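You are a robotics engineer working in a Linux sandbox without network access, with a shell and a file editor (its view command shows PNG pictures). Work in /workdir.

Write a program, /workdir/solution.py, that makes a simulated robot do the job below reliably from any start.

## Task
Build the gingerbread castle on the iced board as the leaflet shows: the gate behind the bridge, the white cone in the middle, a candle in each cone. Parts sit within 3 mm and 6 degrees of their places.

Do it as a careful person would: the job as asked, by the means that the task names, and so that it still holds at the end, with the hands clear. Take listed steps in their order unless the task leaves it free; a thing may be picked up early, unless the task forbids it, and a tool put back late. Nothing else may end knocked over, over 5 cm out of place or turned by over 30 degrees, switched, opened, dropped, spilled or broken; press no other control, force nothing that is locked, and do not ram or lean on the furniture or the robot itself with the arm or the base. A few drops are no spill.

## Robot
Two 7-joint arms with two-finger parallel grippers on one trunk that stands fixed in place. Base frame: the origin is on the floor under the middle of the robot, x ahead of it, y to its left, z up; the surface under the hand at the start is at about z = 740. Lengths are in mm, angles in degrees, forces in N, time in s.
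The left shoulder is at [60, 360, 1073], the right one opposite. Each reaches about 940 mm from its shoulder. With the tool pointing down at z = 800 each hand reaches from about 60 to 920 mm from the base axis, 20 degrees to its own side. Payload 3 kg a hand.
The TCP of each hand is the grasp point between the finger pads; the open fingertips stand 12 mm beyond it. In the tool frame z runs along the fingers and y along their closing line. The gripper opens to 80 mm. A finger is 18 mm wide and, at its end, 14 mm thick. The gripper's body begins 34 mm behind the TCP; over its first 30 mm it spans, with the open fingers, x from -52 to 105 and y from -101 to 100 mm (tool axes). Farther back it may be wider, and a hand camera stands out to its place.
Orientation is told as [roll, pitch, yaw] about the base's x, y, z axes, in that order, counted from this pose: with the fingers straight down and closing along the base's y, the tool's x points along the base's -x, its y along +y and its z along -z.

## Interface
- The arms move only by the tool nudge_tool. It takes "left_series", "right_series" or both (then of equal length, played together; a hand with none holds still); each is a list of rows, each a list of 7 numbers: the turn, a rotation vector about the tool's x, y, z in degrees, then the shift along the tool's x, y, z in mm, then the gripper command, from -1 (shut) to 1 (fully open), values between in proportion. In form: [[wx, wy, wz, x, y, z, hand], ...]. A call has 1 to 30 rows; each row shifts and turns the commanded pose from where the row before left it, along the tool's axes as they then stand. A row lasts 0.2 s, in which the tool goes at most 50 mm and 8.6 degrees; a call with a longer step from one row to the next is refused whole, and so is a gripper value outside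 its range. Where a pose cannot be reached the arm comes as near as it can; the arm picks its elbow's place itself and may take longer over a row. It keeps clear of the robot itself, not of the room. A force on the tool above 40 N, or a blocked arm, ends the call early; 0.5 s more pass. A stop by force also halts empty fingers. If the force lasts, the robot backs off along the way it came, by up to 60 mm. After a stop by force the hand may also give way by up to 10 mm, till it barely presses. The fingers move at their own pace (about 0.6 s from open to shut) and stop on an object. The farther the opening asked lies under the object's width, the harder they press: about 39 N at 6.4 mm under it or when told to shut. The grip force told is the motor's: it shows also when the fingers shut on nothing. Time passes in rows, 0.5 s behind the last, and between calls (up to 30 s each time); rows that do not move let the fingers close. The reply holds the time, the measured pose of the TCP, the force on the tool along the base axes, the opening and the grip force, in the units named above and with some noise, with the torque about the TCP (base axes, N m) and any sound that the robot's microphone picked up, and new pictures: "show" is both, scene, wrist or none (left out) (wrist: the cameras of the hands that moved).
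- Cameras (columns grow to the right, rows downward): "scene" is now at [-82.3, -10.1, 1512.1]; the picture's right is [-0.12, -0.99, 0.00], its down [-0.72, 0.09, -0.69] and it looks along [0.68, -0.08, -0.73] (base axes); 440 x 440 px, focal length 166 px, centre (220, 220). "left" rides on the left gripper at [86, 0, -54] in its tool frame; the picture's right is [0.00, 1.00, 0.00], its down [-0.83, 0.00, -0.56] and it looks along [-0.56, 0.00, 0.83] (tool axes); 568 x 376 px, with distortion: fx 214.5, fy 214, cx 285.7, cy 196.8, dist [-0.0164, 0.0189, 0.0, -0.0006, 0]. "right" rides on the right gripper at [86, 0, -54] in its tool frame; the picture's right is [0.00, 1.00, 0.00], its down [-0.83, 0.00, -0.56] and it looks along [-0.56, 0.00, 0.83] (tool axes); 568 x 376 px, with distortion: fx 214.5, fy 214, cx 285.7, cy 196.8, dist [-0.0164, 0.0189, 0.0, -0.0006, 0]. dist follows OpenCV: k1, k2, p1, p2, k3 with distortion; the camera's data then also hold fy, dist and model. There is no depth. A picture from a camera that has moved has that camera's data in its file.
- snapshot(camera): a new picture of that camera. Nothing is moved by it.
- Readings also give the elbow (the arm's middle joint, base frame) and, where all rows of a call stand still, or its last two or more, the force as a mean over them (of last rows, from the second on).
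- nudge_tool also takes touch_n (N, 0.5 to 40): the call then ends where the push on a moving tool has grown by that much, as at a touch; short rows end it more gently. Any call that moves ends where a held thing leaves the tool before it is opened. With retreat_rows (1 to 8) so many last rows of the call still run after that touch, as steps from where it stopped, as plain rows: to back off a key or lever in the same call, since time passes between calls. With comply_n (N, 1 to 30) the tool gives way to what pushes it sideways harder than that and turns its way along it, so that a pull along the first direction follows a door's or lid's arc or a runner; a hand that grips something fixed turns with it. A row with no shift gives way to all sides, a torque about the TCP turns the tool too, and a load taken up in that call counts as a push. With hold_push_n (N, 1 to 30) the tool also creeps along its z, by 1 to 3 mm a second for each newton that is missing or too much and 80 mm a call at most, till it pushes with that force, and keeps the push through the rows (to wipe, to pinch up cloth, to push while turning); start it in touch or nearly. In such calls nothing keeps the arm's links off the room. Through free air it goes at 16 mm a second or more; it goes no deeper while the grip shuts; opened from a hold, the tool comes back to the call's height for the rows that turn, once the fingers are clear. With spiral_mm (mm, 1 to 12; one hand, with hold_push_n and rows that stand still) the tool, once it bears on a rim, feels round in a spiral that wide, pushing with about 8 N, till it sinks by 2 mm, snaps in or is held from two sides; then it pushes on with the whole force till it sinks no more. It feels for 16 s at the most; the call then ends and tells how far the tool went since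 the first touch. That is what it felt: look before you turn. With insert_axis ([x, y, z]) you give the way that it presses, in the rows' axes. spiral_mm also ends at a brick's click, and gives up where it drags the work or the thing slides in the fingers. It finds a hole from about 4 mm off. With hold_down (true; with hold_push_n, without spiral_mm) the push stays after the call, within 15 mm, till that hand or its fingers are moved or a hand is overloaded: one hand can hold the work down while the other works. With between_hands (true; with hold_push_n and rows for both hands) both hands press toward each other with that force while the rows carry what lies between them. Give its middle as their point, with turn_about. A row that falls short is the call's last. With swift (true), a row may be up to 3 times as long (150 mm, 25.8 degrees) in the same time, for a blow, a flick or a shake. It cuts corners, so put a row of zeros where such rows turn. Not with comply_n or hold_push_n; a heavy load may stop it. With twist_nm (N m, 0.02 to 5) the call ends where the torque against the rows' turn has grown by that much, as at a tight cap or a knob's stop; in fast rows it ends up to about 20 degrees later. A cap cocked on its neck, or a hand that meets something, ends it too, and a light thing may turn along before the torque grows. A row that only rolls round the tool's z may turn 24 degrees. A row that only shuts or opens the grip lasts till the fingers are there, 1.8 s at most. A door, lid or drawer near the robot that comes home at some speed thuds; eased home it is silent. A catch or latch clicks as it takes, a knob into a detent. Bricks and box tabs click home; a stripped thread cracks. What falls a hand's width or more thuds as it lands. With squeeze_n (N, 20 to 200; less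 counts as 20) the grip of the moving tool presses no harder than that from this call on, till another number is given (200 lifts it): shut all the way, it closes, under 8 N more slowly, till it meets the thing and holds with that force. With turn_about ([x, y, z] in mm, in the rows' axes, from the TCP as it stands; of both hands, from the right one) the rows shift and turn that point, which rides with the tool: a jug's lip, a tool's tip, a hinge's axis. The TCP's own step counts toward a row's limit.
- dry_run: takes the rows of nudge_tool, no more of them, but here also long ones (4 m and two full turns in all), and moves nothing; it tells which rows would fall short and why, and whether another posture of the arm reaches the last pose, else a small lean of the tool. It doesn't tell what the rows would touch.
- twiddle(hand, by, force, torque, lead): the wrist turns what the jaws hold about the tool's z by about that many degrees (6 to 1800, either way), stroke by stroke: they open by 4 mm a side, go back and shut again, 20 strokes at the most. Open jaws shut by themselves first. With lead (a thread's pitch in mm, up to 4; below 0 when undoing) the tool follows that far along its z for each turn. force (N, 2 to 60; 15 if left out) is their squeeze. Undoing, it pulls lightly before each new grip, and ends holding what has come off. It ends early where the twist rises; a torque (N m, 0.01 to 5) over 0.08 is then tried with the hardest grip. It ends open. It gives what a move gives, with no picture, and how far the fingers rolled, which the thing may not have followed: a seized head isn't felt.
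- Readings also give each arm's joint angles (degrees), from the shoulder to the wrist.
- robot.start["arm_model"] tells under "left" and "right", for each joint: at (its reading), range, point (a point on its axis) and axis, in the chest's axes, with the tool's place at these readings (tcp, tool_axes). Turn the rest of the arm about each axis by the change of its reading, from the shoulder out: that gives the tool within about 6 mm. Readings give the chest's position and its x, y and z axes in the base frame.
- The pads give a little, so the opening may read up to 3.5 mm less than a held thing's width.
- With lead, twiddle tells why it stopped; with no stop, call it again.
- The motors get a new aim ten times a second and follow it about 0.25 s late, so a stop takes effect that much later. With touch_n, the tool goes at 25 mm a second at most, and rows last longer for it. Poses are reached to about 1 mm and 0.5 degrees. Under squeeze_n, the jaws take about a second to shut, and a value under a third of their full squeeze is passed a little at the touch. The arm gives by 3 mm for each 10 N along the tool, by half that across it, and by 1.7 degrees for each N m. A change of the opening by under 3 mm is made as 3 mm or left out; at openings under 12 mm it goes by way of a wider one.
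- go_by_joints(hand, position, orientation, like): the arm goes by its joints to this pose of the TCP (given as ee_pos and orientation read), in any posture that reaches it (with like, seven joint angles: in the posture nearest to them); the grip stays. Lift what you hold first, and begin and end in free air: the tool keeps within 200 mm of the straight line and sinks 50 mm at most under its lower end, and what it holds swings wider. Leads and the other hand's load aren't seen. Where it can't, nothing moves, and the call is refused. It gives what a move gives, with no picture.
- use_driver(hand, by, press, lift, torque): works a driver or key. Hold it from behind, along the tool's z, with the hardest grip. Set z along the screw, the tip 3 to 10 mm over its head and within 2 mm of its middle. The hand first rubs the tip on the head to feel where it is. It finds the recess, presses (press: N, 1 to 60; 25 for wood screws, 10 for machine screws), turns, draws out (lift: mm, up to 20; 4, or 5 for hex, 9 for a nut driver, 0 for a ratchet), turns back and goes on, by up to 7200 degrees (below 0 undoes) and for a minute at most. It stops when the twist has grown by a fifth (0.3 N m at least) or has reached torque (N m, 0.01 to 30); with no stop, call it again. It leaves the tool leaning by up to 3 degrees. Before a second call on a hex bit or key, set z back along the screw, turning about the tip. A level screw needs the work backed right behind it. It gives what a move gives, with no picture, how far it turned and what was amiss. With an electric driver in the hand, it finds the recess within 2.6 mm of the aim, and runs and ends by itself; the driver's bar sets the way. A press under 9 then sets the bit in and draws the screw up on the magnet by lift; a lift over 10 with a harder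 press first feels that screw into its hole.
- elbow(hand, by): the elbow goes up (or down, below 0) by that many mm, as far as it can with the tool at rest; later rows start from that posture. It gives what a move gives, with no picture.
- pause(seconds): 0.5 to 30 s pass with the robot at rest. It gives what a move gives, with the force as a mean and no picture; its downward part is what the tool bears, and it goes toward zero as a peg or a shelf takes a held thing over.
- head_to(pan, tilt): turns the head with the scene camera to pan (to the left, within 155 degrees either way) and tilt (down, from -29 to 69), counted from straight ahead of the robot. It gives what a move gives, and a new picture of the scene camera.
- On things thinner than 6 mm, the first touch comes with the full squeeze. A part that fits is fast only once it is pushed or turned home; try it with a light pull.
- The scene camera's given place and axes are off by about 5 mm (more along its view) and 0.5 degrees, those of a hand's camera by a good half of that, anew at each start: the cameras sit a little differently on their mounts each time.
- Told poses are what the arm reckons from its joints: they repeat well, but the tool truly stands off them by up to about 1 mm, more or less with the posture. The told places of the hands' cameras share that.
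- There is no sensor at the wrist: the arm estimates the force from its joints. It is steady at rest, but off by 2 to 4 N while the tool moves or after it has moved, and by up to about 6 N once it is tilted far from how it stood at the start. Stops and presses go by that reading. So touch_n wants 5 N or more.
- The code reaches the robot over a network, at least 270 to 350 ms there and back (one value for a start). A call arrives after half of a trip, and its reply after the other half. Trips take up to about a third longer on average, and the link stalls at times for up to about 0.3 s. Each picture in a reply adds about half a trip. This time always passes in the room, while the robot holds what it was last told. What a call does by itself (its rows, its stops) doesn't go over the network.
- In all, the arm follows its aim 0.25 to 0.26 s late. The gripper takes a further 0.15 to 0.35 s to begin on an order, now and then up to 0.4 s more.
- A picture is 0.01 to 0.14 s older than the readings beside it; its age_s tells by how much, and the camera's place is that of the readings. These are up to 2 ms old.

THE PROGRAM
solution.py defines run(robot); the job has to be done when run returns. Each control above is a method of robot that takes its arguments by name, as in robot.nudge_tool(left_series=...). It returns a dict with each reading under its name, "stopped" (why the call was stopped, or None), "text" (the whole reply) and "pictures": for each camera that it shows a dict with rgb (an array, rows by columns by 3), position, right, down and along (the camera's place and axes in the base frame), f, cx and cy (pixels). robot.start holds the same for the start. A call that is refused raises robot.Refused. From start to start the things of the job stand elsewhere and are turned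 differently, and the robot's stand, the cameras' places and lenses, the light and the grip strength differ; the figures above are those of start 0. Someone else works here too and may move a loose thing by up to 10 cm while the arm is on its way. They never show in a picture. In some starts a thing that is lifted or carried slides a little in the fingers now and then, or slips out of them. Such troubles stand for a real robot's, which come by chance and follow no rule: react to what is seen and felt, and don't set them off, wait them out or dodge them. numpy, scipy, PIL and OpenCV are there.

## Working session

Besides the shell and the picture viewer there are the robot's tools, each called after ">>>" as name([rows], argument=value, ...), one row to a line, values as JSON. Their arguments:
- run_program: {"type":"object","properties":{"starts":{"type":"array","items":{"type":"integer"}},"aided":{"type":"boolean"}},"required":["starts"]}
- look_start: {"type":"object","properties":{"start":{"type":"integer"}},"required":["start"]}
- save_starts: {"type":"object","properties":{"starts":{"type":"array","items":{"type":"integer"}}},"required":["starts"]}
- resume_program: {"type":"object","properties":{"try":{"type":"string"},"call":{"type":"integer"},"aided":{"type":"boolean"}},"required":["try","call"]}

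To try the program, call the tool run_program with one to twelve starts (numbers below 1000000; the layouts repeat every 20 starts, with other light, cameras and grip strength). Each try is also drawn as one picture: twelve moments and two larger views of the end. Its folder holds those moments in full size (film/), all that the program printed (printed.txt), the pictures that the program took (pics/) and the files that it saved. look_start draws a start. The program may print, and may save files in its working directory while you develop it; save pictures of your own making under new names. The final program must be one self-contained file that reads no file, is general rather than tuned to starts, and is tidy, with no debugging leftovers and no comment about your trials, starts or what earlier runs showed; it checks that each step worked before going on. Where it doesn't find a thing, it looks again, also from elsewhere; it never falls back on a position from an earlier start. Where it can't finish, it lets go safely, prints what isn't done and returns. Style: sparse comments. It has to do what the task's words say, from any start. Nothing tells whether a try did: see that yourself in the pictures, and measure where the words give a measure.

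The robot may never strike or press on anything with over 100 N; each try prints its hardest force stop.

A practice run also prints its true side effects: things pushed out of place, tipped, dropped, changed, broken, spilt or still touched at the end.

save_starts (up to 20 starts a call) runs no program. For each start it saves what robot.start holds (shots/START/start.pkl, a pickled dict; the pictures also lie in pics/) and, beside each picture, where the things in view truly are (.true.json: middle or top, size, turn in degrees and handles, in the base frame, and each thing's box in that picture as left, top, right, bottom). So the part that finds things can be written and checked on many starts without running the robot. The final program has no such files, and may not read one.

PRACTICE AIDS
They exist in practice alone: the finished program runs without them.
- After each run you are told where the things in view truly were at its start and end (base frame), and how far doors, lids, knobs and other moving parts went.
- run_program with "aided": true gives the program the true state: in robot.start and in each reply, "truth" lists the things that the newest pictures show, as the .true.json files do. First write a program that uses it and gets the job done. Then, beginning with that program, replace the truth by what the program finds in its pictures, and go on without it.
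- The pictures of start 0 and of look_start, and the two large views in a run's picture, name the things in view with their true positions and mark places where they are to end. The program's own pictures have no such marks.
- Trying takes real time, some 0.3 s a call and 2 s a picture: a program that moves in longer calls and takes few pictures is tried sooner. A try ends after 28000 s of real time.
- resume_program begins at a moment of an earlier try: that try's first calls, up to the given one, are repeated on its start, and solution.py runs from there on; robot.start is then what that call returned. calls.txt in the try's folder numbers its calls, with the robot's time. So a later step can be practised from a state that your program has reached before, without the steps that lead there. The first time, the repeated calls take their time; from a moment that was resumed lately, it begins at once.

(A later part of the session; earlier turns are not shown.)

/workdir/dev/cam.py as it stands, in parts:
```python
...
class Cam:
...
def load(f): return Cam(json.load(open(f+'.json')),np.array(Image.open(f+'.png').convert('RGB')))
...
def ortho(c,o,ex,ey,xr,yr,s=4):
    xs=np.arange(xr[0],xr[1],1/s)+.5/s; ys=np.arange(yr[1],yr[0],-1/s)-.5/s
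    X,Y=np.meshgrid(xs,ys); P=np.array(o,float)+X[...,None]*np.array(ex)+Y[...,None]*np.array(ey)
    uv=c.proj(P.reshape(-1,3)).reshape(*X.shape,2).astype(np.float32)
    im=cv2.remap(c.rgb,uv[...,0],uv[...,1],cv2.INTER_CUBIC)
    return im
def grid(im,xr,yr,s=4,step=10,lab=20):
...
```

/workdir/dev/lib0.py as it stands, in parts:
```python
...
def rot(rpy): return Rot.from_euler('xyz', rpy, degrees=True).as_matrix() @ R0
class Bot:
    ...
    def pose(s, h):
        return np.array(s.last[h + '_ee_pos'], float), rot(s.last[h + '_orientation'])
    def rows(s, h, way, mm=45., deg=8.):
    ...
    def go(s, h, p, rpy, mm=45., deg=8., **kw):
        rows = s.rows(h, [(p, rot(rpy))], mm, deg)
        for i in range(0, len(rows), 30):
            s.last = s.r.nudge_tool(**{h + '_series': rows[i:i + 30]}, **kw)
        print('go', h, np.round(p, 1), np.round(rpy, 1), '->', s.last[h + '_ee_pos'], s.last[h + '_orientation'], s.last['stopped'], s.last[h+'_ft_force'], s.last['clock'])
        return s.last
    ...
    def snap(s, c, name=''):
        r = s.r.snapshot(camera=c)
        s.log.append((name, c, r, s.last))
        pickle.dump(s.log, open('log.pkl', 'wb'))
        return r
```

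View /workdir/dev/a.png

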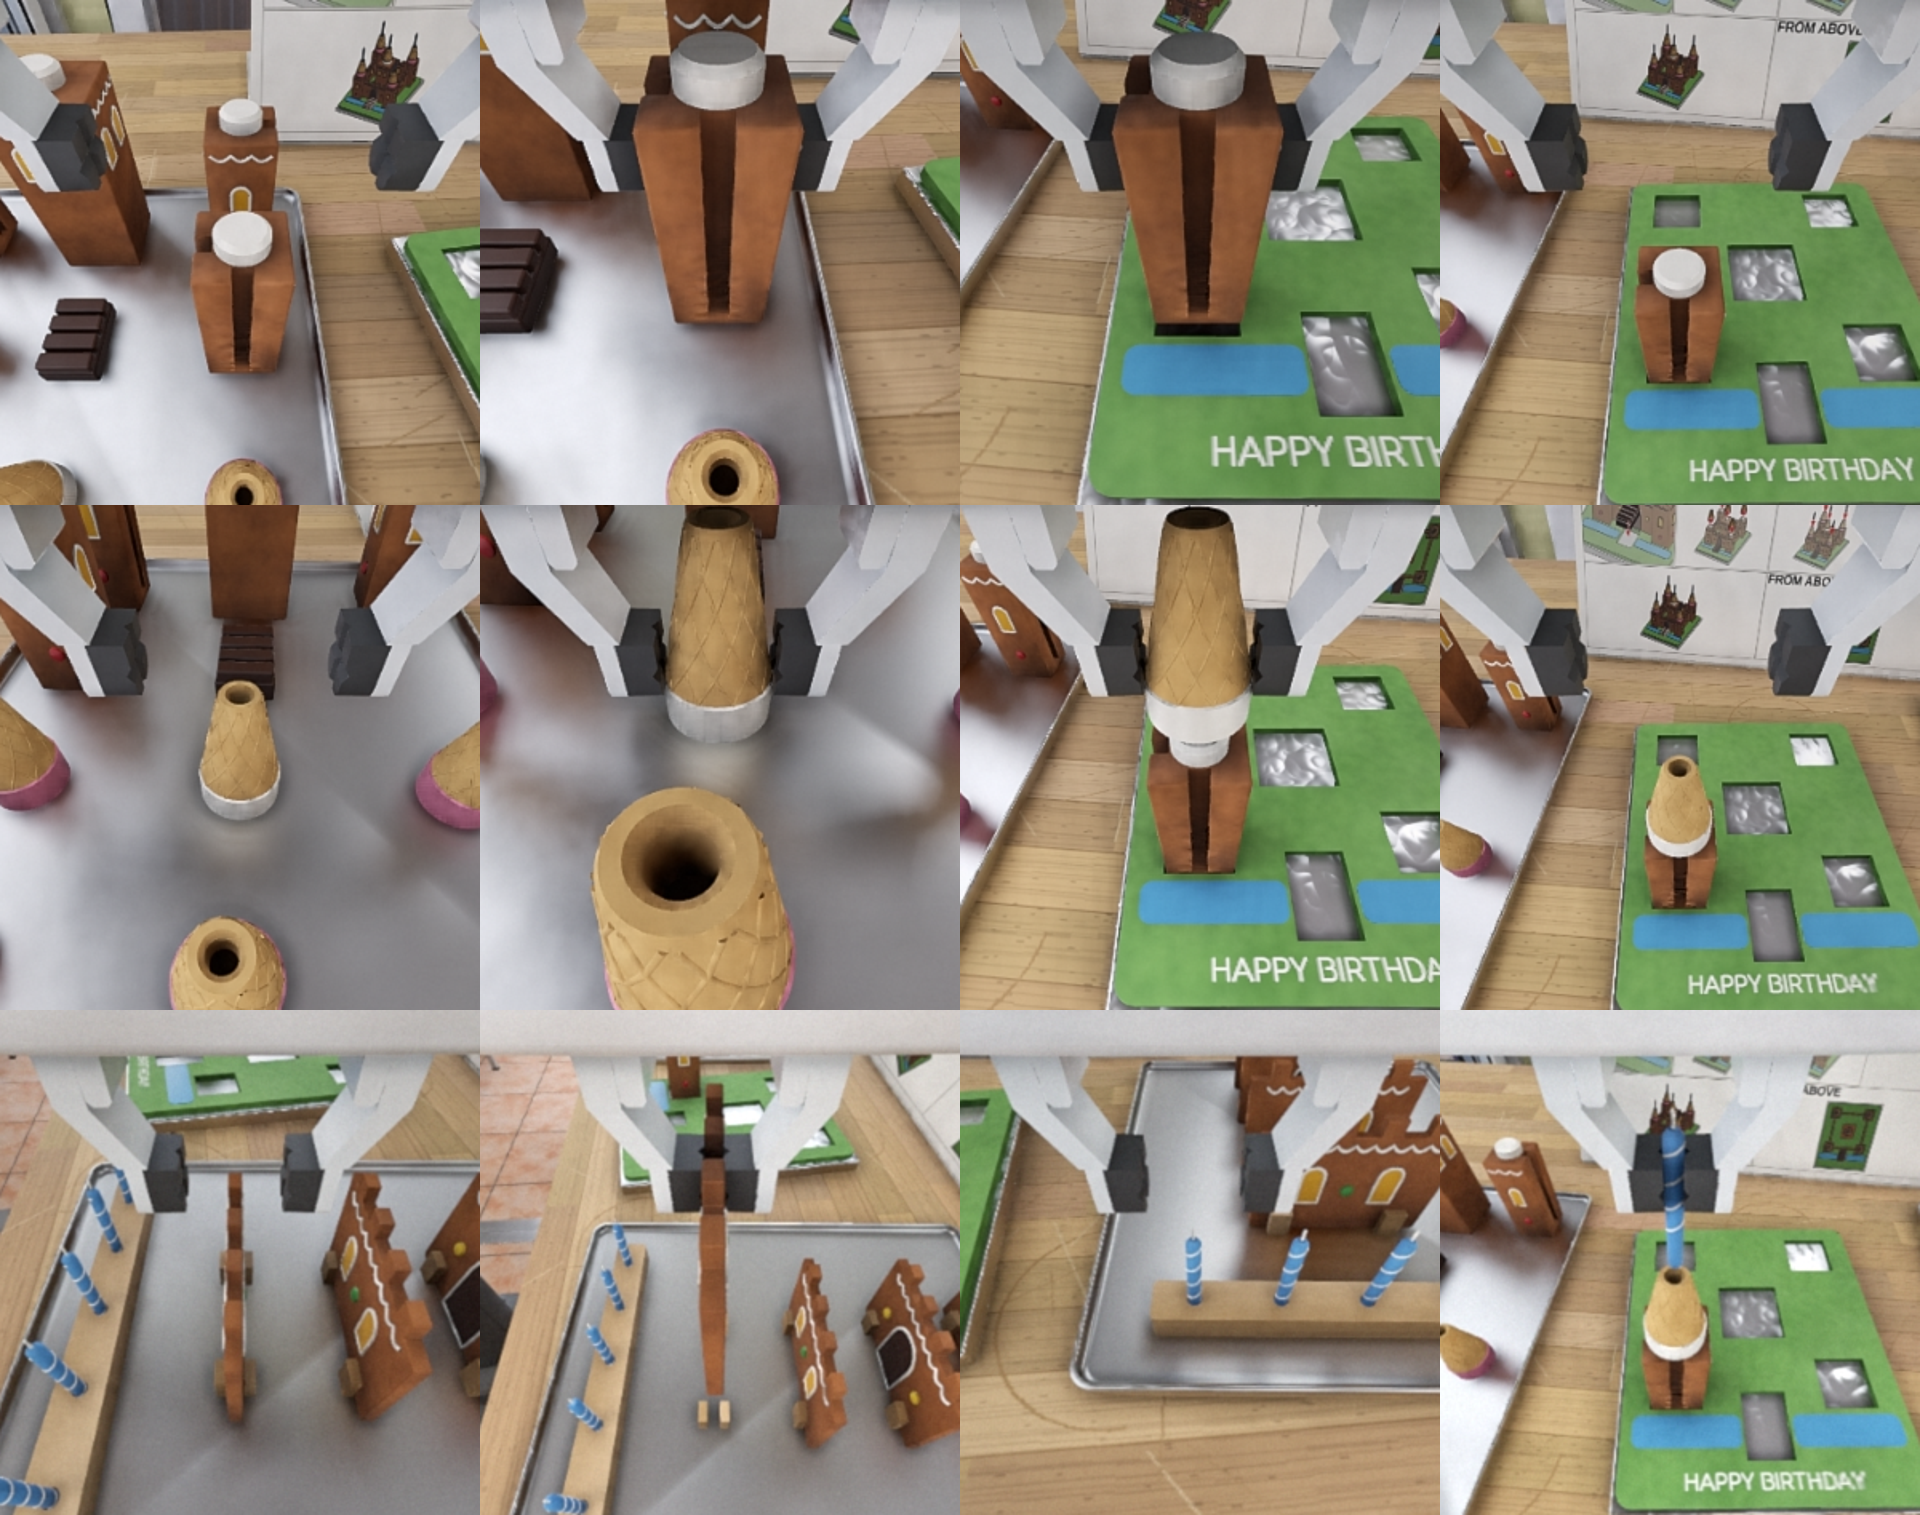

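```bash
cd /workdir/dev; cat > meas.py <<'E'
from cam import *
from lib0 import rot,Rot
import glob
x=np.load('cal_cam.npy')
def getlog(run):
    L=pickle.load(open(f'../runs/{run}/log.pkl','rb'));out={}
    F=sorted(f for f in glob.glob(f'../runs/{run}/pics/*.png') if '000_' not in f)
    for l,f in zip(L,F):
        v=Cam(l[2]['pictures'][l[1]]);k=x[3:9] if l[1]=='right' else x[9:15]
        R0=v.R;v.R=Rot.from_rotvec(np.radians(k[3:])).as_matrix()@R0;v.t=v.t+R0.T@k[:3]
        v.last=l[3] if len(l)>3 else None;out[int(f.split('/')[-1][:3])]=v
    return out
def tool(v,h): return np.array(v.last[h+'_ee_pos']),rot(v.last[h+'_orientation'])
def G(v,o,ex,ey,xr,yr,s=6): return grid(ortho(v,o,ex,ey,xr,yr,s),xr,yr,s,5,10)
def hs(ims):
    h=max(i.shape[0] for i in ims);return np.hstack([np.pad(i,((0,h-i.shape[0]),(0,4),(0,0))) for i in ims])
E
python3 - <<'E'
from meas import *
V=getlog('005_start0')
ims=[]
p,R=tool(V[36],'left'); ims.append(G(V[36],p-R[:,1]*18,R[:,0],-R[:,2],(-30,30),(-80,45)))
p,R=tool(V[38],'left'); ims.append(G(V[38],p-R[:,0]*18,R[:,1],-R[:,2],(-30,30),(-80,45)))
p,R=tool(V[32],'left'); ims.append(G(V[32],p+R[:,0]*18,R[:,1],-R[:,2],(-30,30),(-80,45)))
p,R=tool(V[103],'right'); ims.append(G(V[103],p+R[:,1]*3,R[:,0],-R[:,2],(-65,65),(-70,55)))
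a=hs(ims);ims=[]
p,R=tool(V[66],'left'); ims.append(G(V[66],p,R[:,1],-R[:,2],(-45,45),(-30,50)))
ims.append(V[68].rgb[::-1,::-1][:240,150:420].repeat(2,0).repeat(2,1))
p,R=tool(V[36],'left'); ims.append(G(V[36],p,R[:,0],-R[:,2],(-110,130),(-30,120),3))
b=hs(ims)
w=max(a.shape[1],b.shape[1])
Image.fromarray(np.vstack([np.pad(i,((0,0),(0,w-i.shape[1]),(0,0))) for i in (a,b)])).save('a.png')
E
```

```text
(no output)
```

View /workdir/dev/a.png

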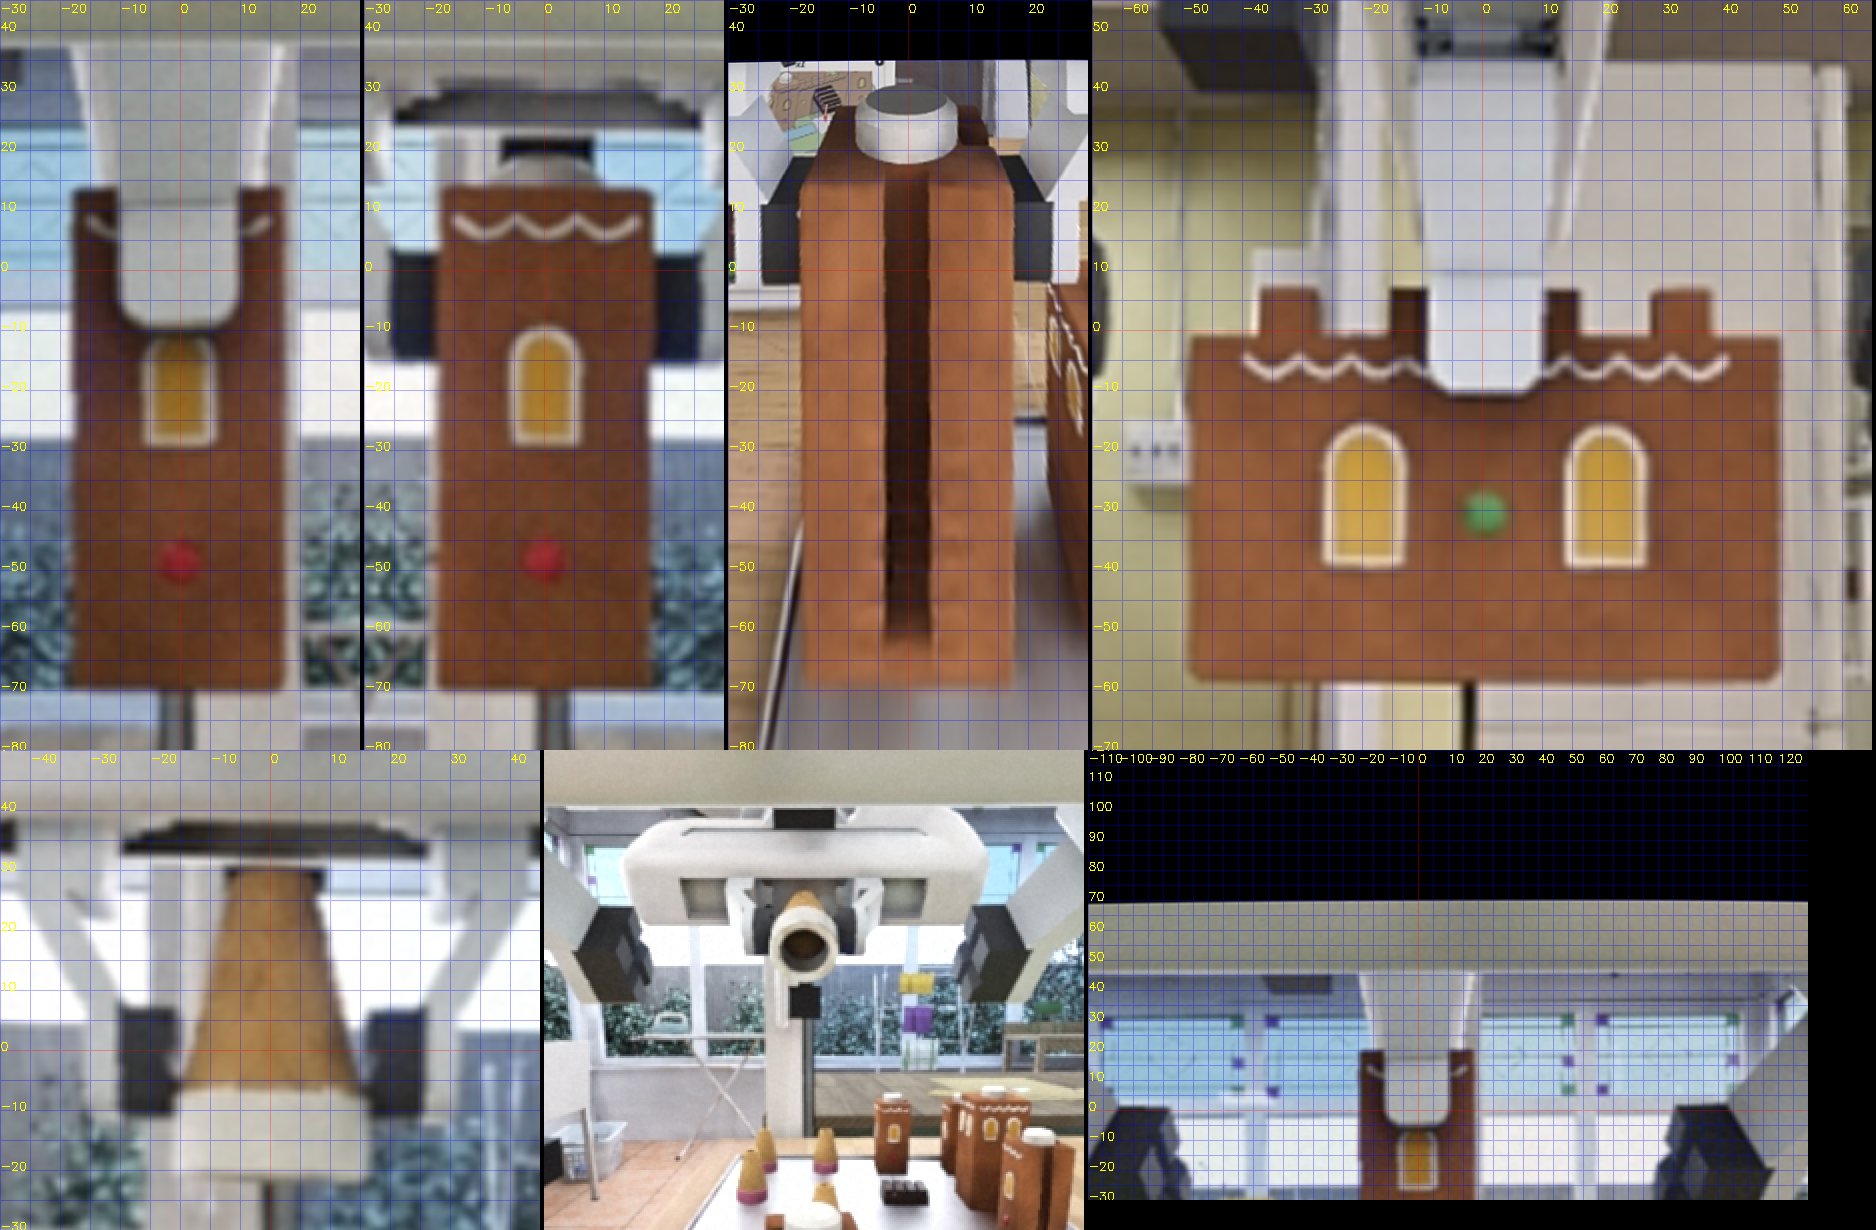

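```bash
cd /workdir/dev
python3 - <<'E'
from meas import *
V=getlog('004_start0');W=getlog('005_start0');U=getlog('003_start0')
ims=[]
p,R=tool(V[40],'right'); ims.append(G(V[40],p,R[:,0],-R[:,2],(-70,120),(-20,130),4))
ims.append(G(V[40],p+R[:,1]*95,R[:,0],-R[:,2],(-50,50),(-20,130),4))
p,R=tool(V[45],'right'); ims.append(G(V[45],p+R[:,0]*20,R[:,1],-R[:,2],(-30,110),(-20,130),4))
a=hs(ims);ims=[]
ex,ey=cs(-93)
ims.append(G(W[85],[656,222,761],ex,ey,(-25,25),(-35,30),8))
ims.append(G(W[85],np.array([656,222,744])-22*ey,ex,[0,0,1],(-25,25),(-10,30),8))
ims.append(G(U[30],np.array([656,222,744])+15*ex,ey,[0,0,1],(-30,30),(-10,30),8))
ex,ey=cs(-95)
ims.append(G(W[91],np.array([628,-395,744])-3*ey,ex,[0,0,1],(-55,55),(-10,70),5))
b=hs(ims)
w=max(a.shape[1],b.shape[1])
Image.fromarray(np.vstack([np.pad(i,((0,0),(0,w-i.shape[1]),(0,0))) for i in (a,b)])).save('a.png')
E
```

```text
(no output)
```

View /workdir/dev/a.png

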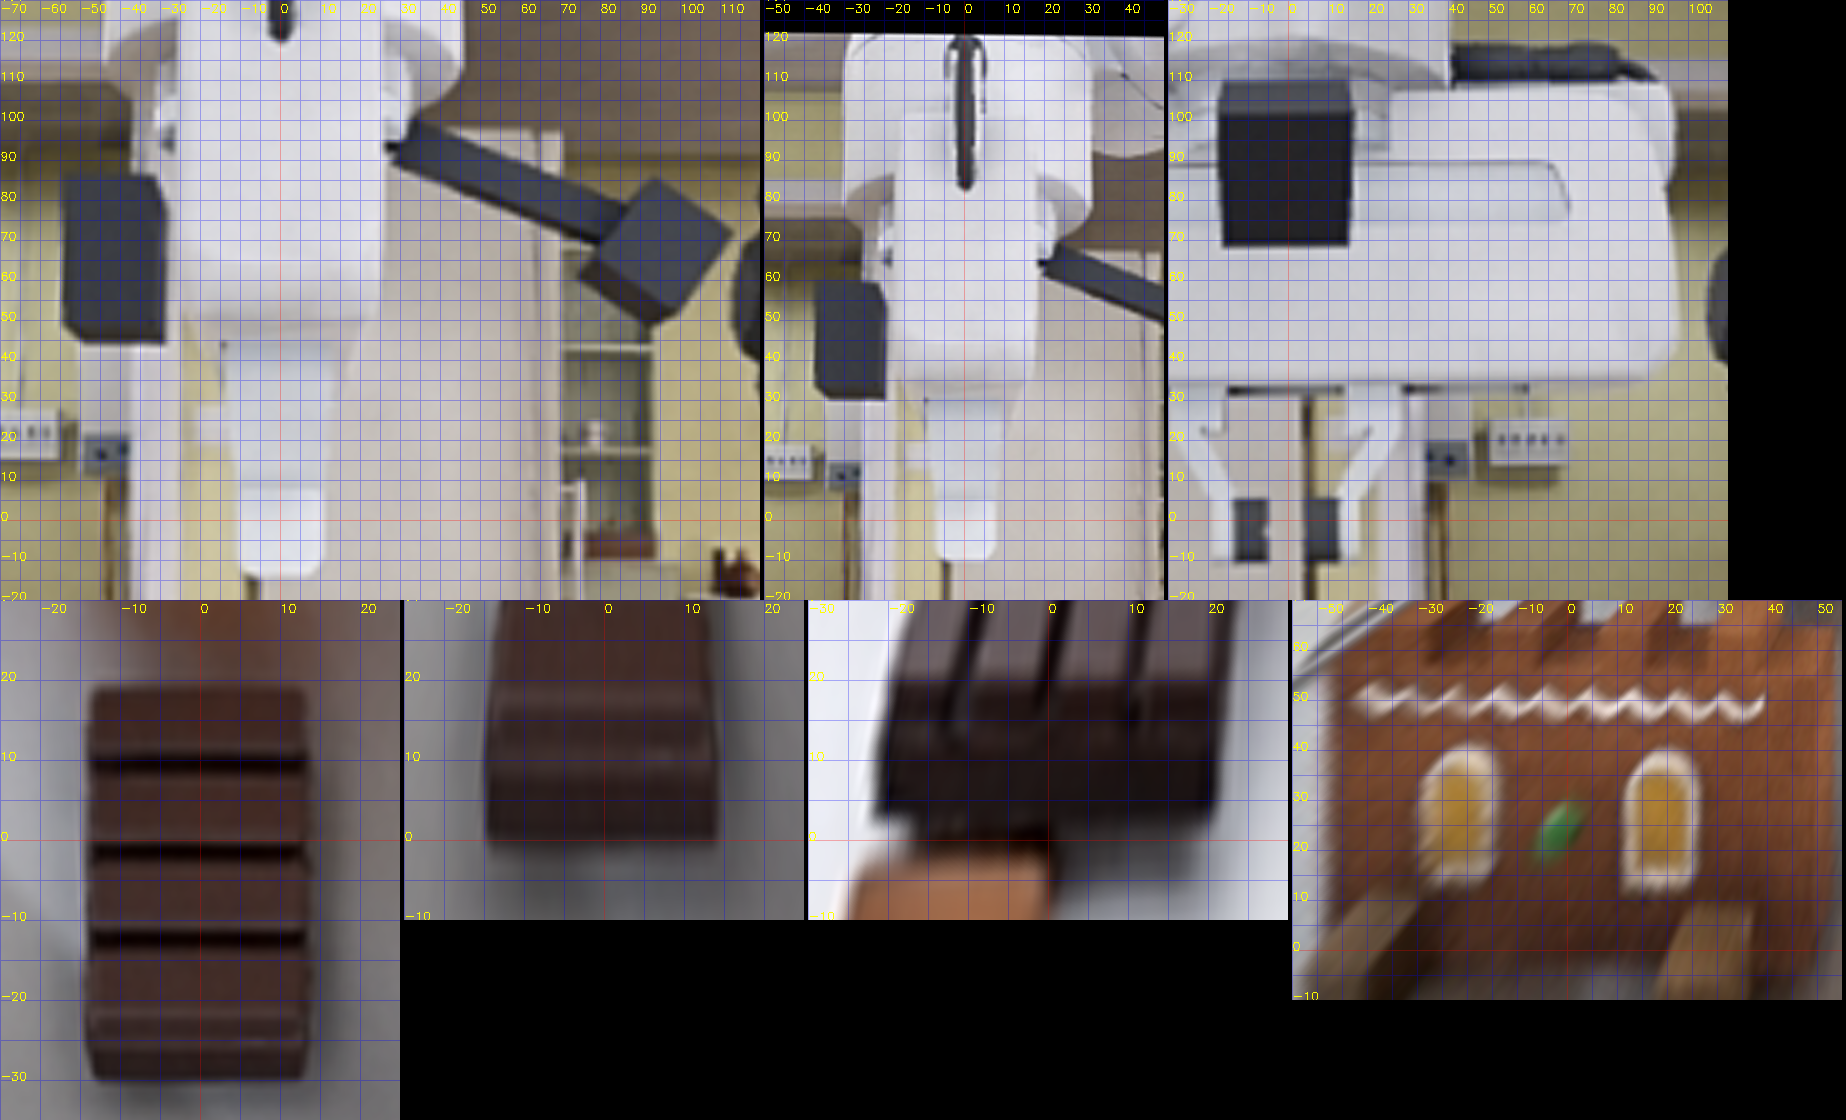

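```bash
cd /workdir
mkdir -p src; cat > src/10_base.py <<'E'
"""Builds the gingerbread castle, guided by the hand cameras. Lengths in mm, angles in degrees."""
import itertools

import cv2
import numpy as np
from scipy import ndimage
from scipy.spatial.transform import Rotation

TABLE = 740.0
TRAY = TABLE + 4
ICING = TABLE + 18
UP = np.array([0.0, 0.0, 1.0])
TOOL_DOWN = np.diag([-1.0, 1.0, -1.0, 1.0])
LENS = np.array([86.0, 0.0, -54.0])
LENS_AXIS = np.array([-0.56, 0.0, 0.83])
SIDE = {"left": 1, "right": -1}


class Trouble(Exception):
    """A step did not work; it may be tried again after a new look."""


# ---------------------------------------------------------------- frames

def frame(at=(0, 0, 0), yaw=0.0, pitch=0.0, roll=0.0):
    T = np.eye(4)
    T[:3, :3] = Rotation.from_euler("xyz", [roll, pitch, yaw], degrees=True).as_matrix()
    T[:3, 3] = at
    return T


def twist(v):
    """The frame of a shift v[:3] and a rotation vector v[3:]."""
    T = np.eye(4)
    T[:3, :3] = cv2.Rodrigues(np.radians(np.asarray(v[3:], float)))[0]
    T[:3, 3] = v[:3]
    return T


def untwist(T):
    return np.r_[T[:3, 3], Rotation.from_matrix(T[:3, :3]).as_rotvec(degrees=True)]


def inverse(T):
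    out = np.eye(4)
    out[:3, :3] = T[:3, :3].T
    out[:3, 3] = -T[:3, :3].T @ T[:3, 3]
    return out


def apply(T, points):
    return np.asarray(points, float) @ T[:3, :3].T + T[:3, 3]


def shifted(T, by):
    out = T.copy()
    out[:3, 3] += by
    return out


def at_height(T, z):
    return shifted(T, UP * (z - T[2, 3]))


def unit(v):
    return v / (np.linalg.norm(v, axis=-1, keepdims=True) + 1e-12)


def wrap(angle):
    return (angle + 180) % 360 - 180


def heading(v):
    return np.degrees(np.arctan2(v[1], v[0]))


def angle_between(a, b):
    return np.degrees(np.arccos(np.clip(np.dot(unit(a), unit(b)), -1, 1)))


def tool_pose(at, yaw=0.0, pitch=0.0):
    return frame(at, yaw, pitch) @ TOOL_DOWN


def camera_pose(target, distance, yaw, pitch):
    """The tool pose from which the hand camera looks at target."""
    T = tool_pose(target, yaw, pitch)
    return shifted(T, -T[:3, :3] @ (LENS + LENS_AXIS * distance))

E
cat > dev/e4.py <<'E'
import pickle
def run(robot):
    import lib_placeholder
E
cat > dev/e4.py <<'E'
def run(robot):
    b = Bot(robot)
    T = [t for t in robot.start['truth'] if 'board' in t['name']][0]
    c = np.array(T['centre'], float); c[2] = 758
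    def look(h, tgt, d, yaw, pitch, name):
        R = rot([0, pitch, yaw]); p = np.array(tgt) - R @ (np.array([86, 0, -54]) + d * np.array([-.56, 0, .83]))
        b.go(h, p, [0, pitch, yaw]); b.snap(h, name)
    b.go('left', [350, 380, 1020], [0, 0, 0])
    for h, s in (('right', -1), ('left', 1)):
        C = np.array([c[0], c[1] + s * 315, 760])
        look(h, C + [-20, 0, 0], 310, 0, -5, 'survey')
        look(h, C + [20, 0, 0], 290, -s * 60, 20, 'survey')
        look(h, C + [10, 0, 0], 290, s * 60, 10, 'survey')
        az = np.degrees(np.arctan2(c[1] - s * 360, c[0] - 60))
        for yaw, pitch in ((az + s * 60, -5), (az, -15), (az - s * 60, -5)):
            look(h, c + [0, 0, 10], 230, yaw, pitch, 'cal')
        if h == 'right':
            b.go(h, [500, -200, 1000], [0, 0, 0])
            p, R = b.pose(h)
            r = robot.dry_run(right_series=b.rows(h, [([700, 0, 900], R), ([700, 200, 900], R)], 500, 90)); print(r)
            r = robot.dry_run(right_series=b.rows(h, [([600, 0, 900], R)], 500, 90)); print(r)
            b.go(h, [350, -380, 1020], [0, 0, 0])
E
sed -i 's/^    print(r)//' dev/e4.py; sed -i "s/        print('go'/        if np.linalg.norm(np.array(s.last[h + '_ee_pos']) - p) > 3: print('go'/" dev/lib0.py
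sed -i "s/; print(r)/; print({k: v for k, v in r.items() if k != 'truth'})/" dev/e4.py
cat dev/lib0.py dev/e4.py > solution.py
```

```text
(no output)
```

>>> run_program(starts=[3,7,8,14,17,19], aided=true)

```text
start 3: the program ran to its end; ended at 49 s after 29 calls; force stops 0; side effects: none; picture: runs/006_start3/film.png
truly, at the start (base frame, mm): iced cake board middle [612.0, -91.0, 749.0], turned -170.0 degrees; big gingerbread tower middle [678.0, 227.0, 800.0], turned -87.0 degrees; grooved gingerbread tower middle [674.0, 316.0, 790.0], turned -87.0 degrees; grooved gingerbread tower middle [682.0, 137.0, 790.0], turned -87.0 degrees; grooved gingerbread tower middle [594.0, 313.0, 790.0], turned 3.0 degrees; grooved gingerbread tower middle [602.0, 133.0, 790.0], turned 93.0 degrees; gingerbread gate panel middle [626.0, -425.0, 777.0], turned -98.0 degrees; gingerbread window panel middle [684.0, -433.0, 777.0], turned -98.0 degrees; gingerbread window panel middle [569.0, -417.0, 777.0], turned -98.0 degrees; gingerbread window panel middle [511.0, -409.0, 777.0], turned -98.0 degrees; pink wafer cone middle [517.0, 309.0, 769.0], turned -87.0 degrees; birthday candle middle [457.0, -321.0, 772.0], turned -98.0 degrees; pink wafer cone middle [525.0, 129.0, 769.0], turned -87.0 degrees; birthday candle middle [452.0, -361.0, 772.0], turned -98.0 degrees; pink wafer cone middle [444.0, 306.0, 769.0], turned -87.0 degrees; birthday candle middle [446.0, -400.0, 772.0], turned -98.0 degrees
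truly, at the end (base frame, mm): iced cake board middle [612.0, -91.0, 749.0], turned -170.0 degrees; big gingerbread tower middle [678.0, 227.0, 800.0], turned -87.0 degrees; grooved gingerbread tower middle [674.0, 316.0, 790.0], turned -87.0 degrees; grooved gingerbread tower middle [682.0, 137.0, 790.0], turned -87.0 degrees; grooved gingerbread tower middle [594.0, 313.0, 790.0], turned 3.0 degrees; grooved gingerbread tower middle [602.0, 133.0, 790.0], turned 93.0 degrees; gingerbread gate panel middle [626.0, -425.0, 777.0], turned -98.0 degrees; gingerbread window panel middle [684.0, -433.0, 777.0], turned -98.0 degrees; gingerbread window panel middle [569.0, -417.0, 777.0], turned -98.0 degrees; gingerbread window panel middle [511.0, -409.0, 777.0], turned -98.0 degrees; pink wafer cone middle [517.0, 309.0, 769.0], turned -87.0 degrees; birthday candle middle [457.0, -321.0, 772.0], turned -98.0 degrees; pink wafer cone middle [525.0, 129.0, 769.0], turned -87.0 degrees; birthday candle middle [452.0, -361.0, 772.0], turned -98.0 degrees; pink wafer cone middle [444.0, 306.0, 769.0], turned -87.0 degrees; birthday candle middle [446.0, -400.0, 772.0], turned -98.0 degrees
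{'stopped': None, 'text': 'right hand would fall short: row 2 (row 2: the arm is stretched; short by 68.0 mm and 0.0 degrees; no clear posture reaches the last pose from here)', 'right hand would fall short': 'row 2 (row 2: the arm is stretched; short by 68.0 mm and 0.0 degrees; no clear posture reaches the last pose from here)', 'pictures': {}}
{'stopped': None, 'text': 'every row is in reach', 'every row is in reach': '', 'pictures': {}}

start 7: the program ran to its end; ended at 49 s after 29 calls; force stops 0; side effects: none; picture: runs/006_start7/film.png
truly, at the start (base frame, mm): iced cake board middle [595.0, -95.0, 749.0], turned -92.0 degrees; big gingerbread tower middle [664.0, 235.0, 800.0], turned -90.0 degrees; grooved gingerbread tower middle [664.0, 325.0, 790.0], turned -90.0 degrees; grooved gingerbread tower middle [663.0, 145.0, 790.0], turned -90.0 degrees; grooved gingerbread tower middle [584.0, 326.0, 790.0], turned 0.0 degrees; grooved gingerbread tower middle [583.0, 146.0, 790.0], turned 90.0 degrees; gingerbread gate panel middle [648.0, -419.0, 777.0], turned -91.0 degrees; gingerbread window panel middle [706.0, -421.0, 777.0], turned -91.0 degrees; gingerbread window panel middle [590.0, -418.0, 777.0], turned -91.0 degrees; gingerbread window panel middle [532.0, -417.0, 777.0], turned -91.0 degrees; pink wafer cone middle [507.0, 326.0, 769.0], turned -90.0 degrees; birthday candle middle [467.0, -336.0, 772.0], turned -91.0 degrees; pink wafer cone middle [506.0, 146.0, 769.0], turned -90.0 degrees; birthday candle middle [466.0, -376.0, 772.0], turned -91.0 degrees; pink wafer cone middle [434.0, 327.0, 769.0], turned -90.0 degrees; birthday candle middle [466.0, -416.0, 772.0], turned -91.0 degrees
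truly, at the end (base frame, mm): iced cake board middle [595.0, -95.0, 749.0], turned -92.0 degrees; big gingerbread tower middle [664.0, 235.0, 800.0], turned -90.0 degrees; grooved gingerbread tower middle [664.0, 325.0, 790.0], turned -90.0 degrees; grooved gingerbread tower middle [663.0, 145.0, 790.0], turned -90.0 degrees; grooved gingerbread tower middle [584.0, 326.0, 790.0], turned 0.0 degrees; grooved gingerbread tower middle [583.0, 146.0, 790.0], turned 90.0 degrees; gingerbread gate panel middle [648.0, -419.0, 777.0], turned -91.0 degrees; gingerbread window panel middle [706.0, -421.0, 777.0], turned -91.0 degrees; gingerbread window panel middle [590.0, -418.0, 777.0], turned -91.0 degrees; gingerbread window panel middle [532.0, -417.0, 777.0], turned -91.0 degrees; pink wafer cone middle [507.0, 326.0, 769.0], turned -90.0 degrees; birthday candle middle [467.0, -336.0, 772.0], turned -91.0 degrees; pink wafer cone middle [506.0, 146.0, 769.0], turned -90.0 degrees; birthday candle middle [466.0, -376.0, 772.0], turned -91.0 degrees; pink wafer cone middle [434.0, 327.0, 769.0], turned -90.0 degrees; birthday candle middle [466.0, -416.0, 772.0], turned -91.0 degrees
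{'stopped': None, 'text': 'right hand would fall short: row 2 (row 2: the arm is stretched; short by 68.0 mm and 0.0 degrees; no clear posture reaches the last pose from here)', 'right hand would fall short': 'row 2 (row 2: the arm is stretched; short by 68.0 mm and 0.0 degrees; no clear posture reaches the last pose from here)', 'pictures': {}}
{'stopped': None, 'text': 'every row is in reach', 'every row is in reach': '', 'pictures': {}}

start 8: the program ran to its end; ended at 46 s after 29 calls; force stops 0; side effects: none; picture: runs/006_start8/film.png
truly, at the start (base frame, mm): iced cake board middle [595.0, -15.0, 749.0], turned -96.0 degrees; big gingerbread tower middle [668.0, 282.0, 800.0], turned -90.0 degrees; grooved gingerbread tower middle [668.0, 372.0, 790.0], turned -90.0 degrees; grooved gingerbread tower middle [668.0, 192.0, 790.0], turned -90.0 degrees; grooved gingerbread tower middle [588.0, 372.0, 790.0], turned 0.0 degrees; grooved gingerbread tower middle [588.0, 192.0, 790.0], turned 90.0 degrees; gingerbread gate panel middle [613.0, -297.0, 777.0], turned -92.0 degrees; gingerbread window panel middle [671.0, -299.0, 777.0], turned -92.0 degrees; gingerbread window panel middle [555.0, -294.0, 777.0], turned -92.0 degrees; gingerbread window panel middle [497.0, -292.0, 777.0], turned -92.0 degrees; pink wafer cone middle [511.0, 372.0, 769.0], turned -90.0 degrees; birthday candle middle [434.0, -210.0, 772.0], turned -92.0 degrees; pink wafer cone middle [511.0, 192.0, 769.0], turned -90.0 degrees; birthday candle middle [432.0, -250.0, 772.0], turned -92.0 degrees; pink wafer cone middle [438.0, 373.0, 769.0], turned -90.0 degrees; birthday candle middle [431.0, -290.0, 772.0], turned -92.0 degrees
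truly, at the end (base frame, mm): iced cake board middle [595.0, -15.0, 749.0], turned -96.0 degrees; big gingerbread tower middle [668.0, 282.0, 800.0], turned -90.0 degrees; grooved gingerbread tower middle [668.0, 372.0, 790.0], turned -90.0 degrees; grooved gingerbread tower middle [668.0, 192.0, 790.0], turned -90.0 degrees; grooved gingerbread tower middle [588.0, 372.0, 790.0], turned 0.0 degrees; grooved gingerbread tower middle [588.0, 192.0, 790.0], turned 90.0 degrees; gingerbread gate panel middle [613.0, -297.0, 777.0], turned -92.0 degrees; gingerbread window panel middle [671.0, -299.0, 777.0], turned -92.0 degrees; gingerbread window panel middle [555.0, -294.0, 777.0], turned -92.0 degrees; gingerbread window panel middle [497.0, -292.0, 777.0], turned -92.0 degrees; pink wafer cone middle [511.0, 372.0, 769.0], turned -90.0 degrees; birthday candle middle [434.0, -210.0, 772.0], turned -92.0 degrees; pink wafer cone middle [511.0, 192.0, 769.0], turned -90.0 degrees; birthday candle middle [432.0, -250.0, 772.0], turned -92.0 degrees; pink wafer cone middle [438.0, 373.0, 769.0], turned -90.0 degrees; birthday candle middle [431.0, -290.0, 772.0], turned -92.0 degrees
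{'stopped': None, 'text': 'right hand would fall short: row 2 (row 2: the arm is stretched; short by 66.0 mm and 0.0 degrees; no clear posture reaches the last pose from here)', 'right hand would fall short': 'row 2 (row 2: the arm is stretched; short by 66.0 mm and 0.0 degrees; no clear posture reaches the last pose from here)', 'pictures': {}}
{'stopped': None, 'text': 'every row is in reach', 'every row is in reach': '', 'pictures': {}}

start 14: the program ran to its end; ended at 48 s after 29 calls; force stops 0; side effects: none; picture: runs/006_start14/film.png
truly, at the start (base frame, mm): iced cake board middle [713.0, -189.0, 749.0], turned -83.0 degrees; big gingerbread tower middle [769.0, 117.0, 800.0], turned -92.0 degrees; grooved gingerbread tower middle [773.0, 207.0, 790.0], turned -92.0 degrees; grooved gingerbread tower middle [765.0, 27.0, 790.0], turned -92.0 degrees; grooved gingerbread tower middle [693.0, 210.0, 790.0], turned -2.0 degrees; grooved gingerbread tower middle [685.0, 30.0, 790.0], turned 88.0 degrees; gingerbread gate panel middle [720.0, -490.0, 777.0], turned -91.0 degrees; gingerbread window panel middle [778.0, -491.0, 777.0], turned -91.0 degrees; gingerbread window panel middle [662.0, -489.0, 777.0], turned -91.0 degrees; gingerbread window panel middle [604.0, -489.0, 777.0], turned -91.0 degrees; pink wafer cone middle [616.0, 214.0, 769.0], turned -92.0 degrees; birthday candle middle [539.0, -408.0, 772.0], turned -91.0 degrees; pink wafer cone middle [608.0, 34.0, 769.0], turned -92.0 degrees; birthday candle middle [539.0, -448.0, 772.0], turned -91.0 degrees; pink wafer cone middle [543.0, 217.0, 769.0], turned -92.0 degrees; birthday candle middle [538.0, -488.0, 772.0], turned -91.0 degrees
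truly, at the end (base frame, mm): iced cake board middle [713.0, -189.0, 749.0], turned -83.0 degrees; big gingerbread tower middle [769.0, 117.0, 800.0], turned -92.0 degrees; grooved gingerbread tower middle [773.0, 207.0, 790.0], turned -92.0 degrees; grooved gingerbread tower middle [765.0, 27.0, 790.0], turned -92.0 degrees; grooved gingerbread tower middle [693.0, 210.0, 790.0], turned -2.0 degrees; grooved gingerbread tower middle [685.0, 30.0, 790.0], turned 88.0 degrees; gingerbread gate panel middle [720.0, -490.0, 777.0], turned -91.0 degrees; gingerbread window panel middle [778.0, -491.0, 777.0], turned -91.0 degrees; gingerbread window panel middle [662.0, -489.0, 777.0], turned -91.0 degrees; gingerbread window panel middle [604.0, -489.0, 777.0], turned -91.0 degrees; pink wafer cone middle [616.0, 214.0, 769.0], turned -92.0 degrees; birthday candle middle [539.0, -408.0, 772.0], turned -91.0 degrees; pink wafer cone middle [608.0, 34.0, 769.0], turned -92.0 degrees; birthday candle middle [539.0, -448.0, 772.0], turned -91.0 degrees; pink wafer cone middle [543.0, 217.0, 769.0], turned -92.0 degrees; birthday candle middle [538.0, -488.0, 772.0], turned -91.0 degrees
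{'stopped': None, 'text': 'right hand would fall short: row 2 (row 2: the arm is stretched; short by 68.0 mm and 0.0 degrees; no clear posture reaches the last pose from here)', 'right hand would fall short': 'row 2 (row 2: the arm is stretched; short by 68.0 mm and 0.0 degrees; no clear posture reaches the last pose from here)', 'pictures': {}}
{'stopped': None, 'text': 'every row is in reach', 'every row is in reach': '', 'pictures': {}}
go left [ 661.7 -207.6  900.6] [ 0.  -5.  19.9] -> [662.7, -186.1, 904.1] [-0.3, -4.1, 22.6] None [0.4, 1.2, 0.7] 41.9
go left [ 722.5 -135.3  900.6] [   0.    -5.  -100.1] -> [714.4, -134.0, 898.5] [0.7, -5.9, -93.1] None [1.1, 1.1, 1.0] 47.8

start 17: the program ran to its end; ended at 44 s after 29 calls; force stops 0; side effects: none; picture: runs/006_start17/film.png
truly, at the start (base frame, mm): iced cake board middle [709.0, -93.0, 749.0], turned -83.0 degrees; big gingerbread tower middle [820.0, 212.0, 800.0], turned -88.0 degrees; grooved gingerbread tower middle [816.0, 302.0, 790.0], turned -88.0 degrees; grooved gingerbread tower middle [824.0, 122.0, 790.0], turned -88.0 degrees; grooved gingerbread tower middle [736.0, 298.0, 790.0], turned 2.0 degrees; grooved gingerbread tower middle [744.0, 119.0, 790.0], turned 92.0 degrees; gingerbread gate panel middle [768.0, -432.0, 777.0], turned -89.0 degrees; gingerbread window panel middle [826.0, -431.0, 777.0], turned -89.0 degrees; gingerbread window panel middle [710.0, -433.0, 777.0], turned -89.0 degrees; gingerbread window panel middle [652.0, -434.0, 777.0], turned -89.0 degrees; pink wafer cone middle [659.0, 295.0, 769.0], turned -88.0 degrees; birthday candle middle [585.0, -355.0, 772.0], turned -89.0 degrees; pink wafer cone middle [667.0, 115.0,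 769.0], turned -88.0 degrees; birthday candle middle [586.0, -395.0, 772.0], turned -89.0 degrees; pink wafer cone middle [586.0, 292.0, 769.0], turned -88.0 degrees; birthday candle middle [586.0, -435.0, 772.0], turned -89.0 degrees
truly, at the end (base frame, mm): iced cake board middle [709.0, -93.0, 749.0], turned -83.0 degrees; big gingerbread tower middle [820.0, 212.0, 800.0], turned -88.0 degrees; grooved gingerbread tower middle [816.0, 302.0, 790.0], turned -88.0 degrees; grooved gingerbread tower middle [824.0, 122.0, 790.0], turned -88.0 degrees; grooved gingerbread tower middle [736.0, 298.0, 790.0], turned 2.0 degrees; grooved gingerbread tower middle [744.0, 119.0, 790.0], turned 92.0 degrees; gingerbread gate panel middle [768.0, -432.0, 777.0], turned -89.0 degrees; gingerbread window panel middle [826.0, -431.0, 777.0], turned -89.0 degrees; gingerbread window panel middle [710.0, -433.0, 777.0], turned -89.0 degrees; gingerbread window panel middle [652.0, -434.0, 777.0], turned -89.0 degrees; pink wafer cone middle [659.0, 295.0, 769.0], turned -88.0 degrees; birthday candle middle [585.0, -355.0, 772.0], turned -89.0 degrees; pink wafer cone middle [667.0, 115.0, 769.0], turned -88.0 degrees; birthday candle middle [586.0, -395.0, 772.0], turned -89.0 degrees; pink wafer cone middle [586.0, 292.0, 769.0], turned -88.0 degrees; birthday candle middle [586.0, -435.0, 772.0], turned -89.0 degrees
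{'stopped': None, 'text': 'right hand would fall short: row 2 (row 2: the arm is stretched; short by 68.0 mm and 0.0 degrees; no clear posture reaches the last pose from here)', 'right hand would fall short': 'row 2 (row 2: the arm is stretched; short by 68.0 mm and 0.0 degrees; no clear posture reaches the last pose from here)', 'pictures': {}}
{'stopped': None, 'text': 'every row is in reach', 'every row is in reach': '', 'pictures': {}}

start 19: the program ran to its end; ended at 46 s after 29 calls; force stops 0; side effects: none; picture: runs/006_start19/film.png
truly, at the start (base frame, mm): iced cake board middle [613.0, 76.0, 749.0], turned -103.0 degrees; big gingerbread tower middle [734.0, 398.0, 800.0], turned -88.0 degrees; grooved gingerbread tower middle [731.0, 488.0, 790.0], turned -88.0 degrees; grooved gingerbread tower middle [737.0, 308.0, 790.0], turned -88.0 degrees; grooved gingerbread tower middle [651.0, 485.0, 790.0], turned 2.0 degrees; grooved gingerbread tower middle [657.0, 305.0, 790.0], turned 92.0 degrees; gingerbread gate panel middle [689.0, -236.0, 777.0], turned -94.0 degrees; gingerbread window panel middle [747.0, -240.0, 777.0], turned -94.0 degrees; gingerbread window panel middle [632.0, -232.0, 777.0], turned -94.0 degrees; gingerbread window panel middle [574.0, -228.0, 777.0], turned -94.0 degrees; pink wafer cone middle [574.0, 483.0, 769.0], turned -88.0 degrees; birthday candle middle [514.0, -143.0, 772.0], turned -94.0 degrees; pink wafer cone middle [580.0, 303.0, 769.0], turned -88.0 degrees; birthday candle middle [511.0, -183.0, 772.0], turned -94.0 degrees; pink wafer cone middle [501.0, 480.0, 769.0], turned -88.0 degrees; birthday candle middle [508.0, -223.0, 772.0], turned -94.0 degrees
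truly, at the end (base frame, mm): iced cake board middle [613.0, 76.0, 749.0], turned -103.0 degrees; big gingerbread tower middle [734.0, 398.0, 800.0], turned -88.0 degrees; grooved gingerbread tower middle [731.0, 488.0, 790.0], turned -88.0 degrees; grooved gingerbread tower middle [737.0, 308.0, 790.0], turned -88.0 degrees; grooved gingerbread tower middle [651.0, 485.0, 790.0], turned 2.0 degrees; grooved gingerbread tower middle [657.0, 305.0, 790.0], turned 92.0 degrees; gingerbread gate panel middle [689.0, -236.0, 777.0], turned -94.0 degrees; gingerbread window panel middle [747.0, -240.0, 777.0], turned -94.0 degrees; gingerbread window panel middle [632.0, -232.0, 777.0], turned -94.0 degrees; gingerbread window panel middle [574.0, -228.0, 777.0], turned -94.0 degrees; pink wafer cone middle [574.0, 483.0, 769.0], turned -88.0 degrees; birthday candle middle [514.0, -143.0, 772.0], turned -94.0 degrees; pink wafer cone middle [580.0, 303.0, 769.0], turned -88.0 degrees; birthday candle middle [511.0, -183.0, 772.0], turned -94.0 degrees; pink wafer cone middle [501.0, 480.0, 769.0], turned -88.0 degrees; birthday candle middle [508.0, -223.0, 772.0], turned -94.0 degrees
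{'stopped': None, 'text': 'right hand would fall short: row 2 (row 2: the arm is stretched; short by 70.0 mm and 0.0 degrees; no clear posture reaches the last pose from here)', 'right hand would fall short': 'row 2 (row 2: the arm is stretched; short by 70.0 mm and 0.0 degrees; no clear posture reaches the last pose from here)', 'pictures': {}}
{'stopped': None, 'text': 'every row is in reach', 'every row is in reach': '', 'pictures': {}}
```

```bash
ls /workdir/runs
```

```text
002_start1
003_start0
004_start0
005_start0
006_start14
006_start17
006_start19
006_start3
006_start7
006_start8
```

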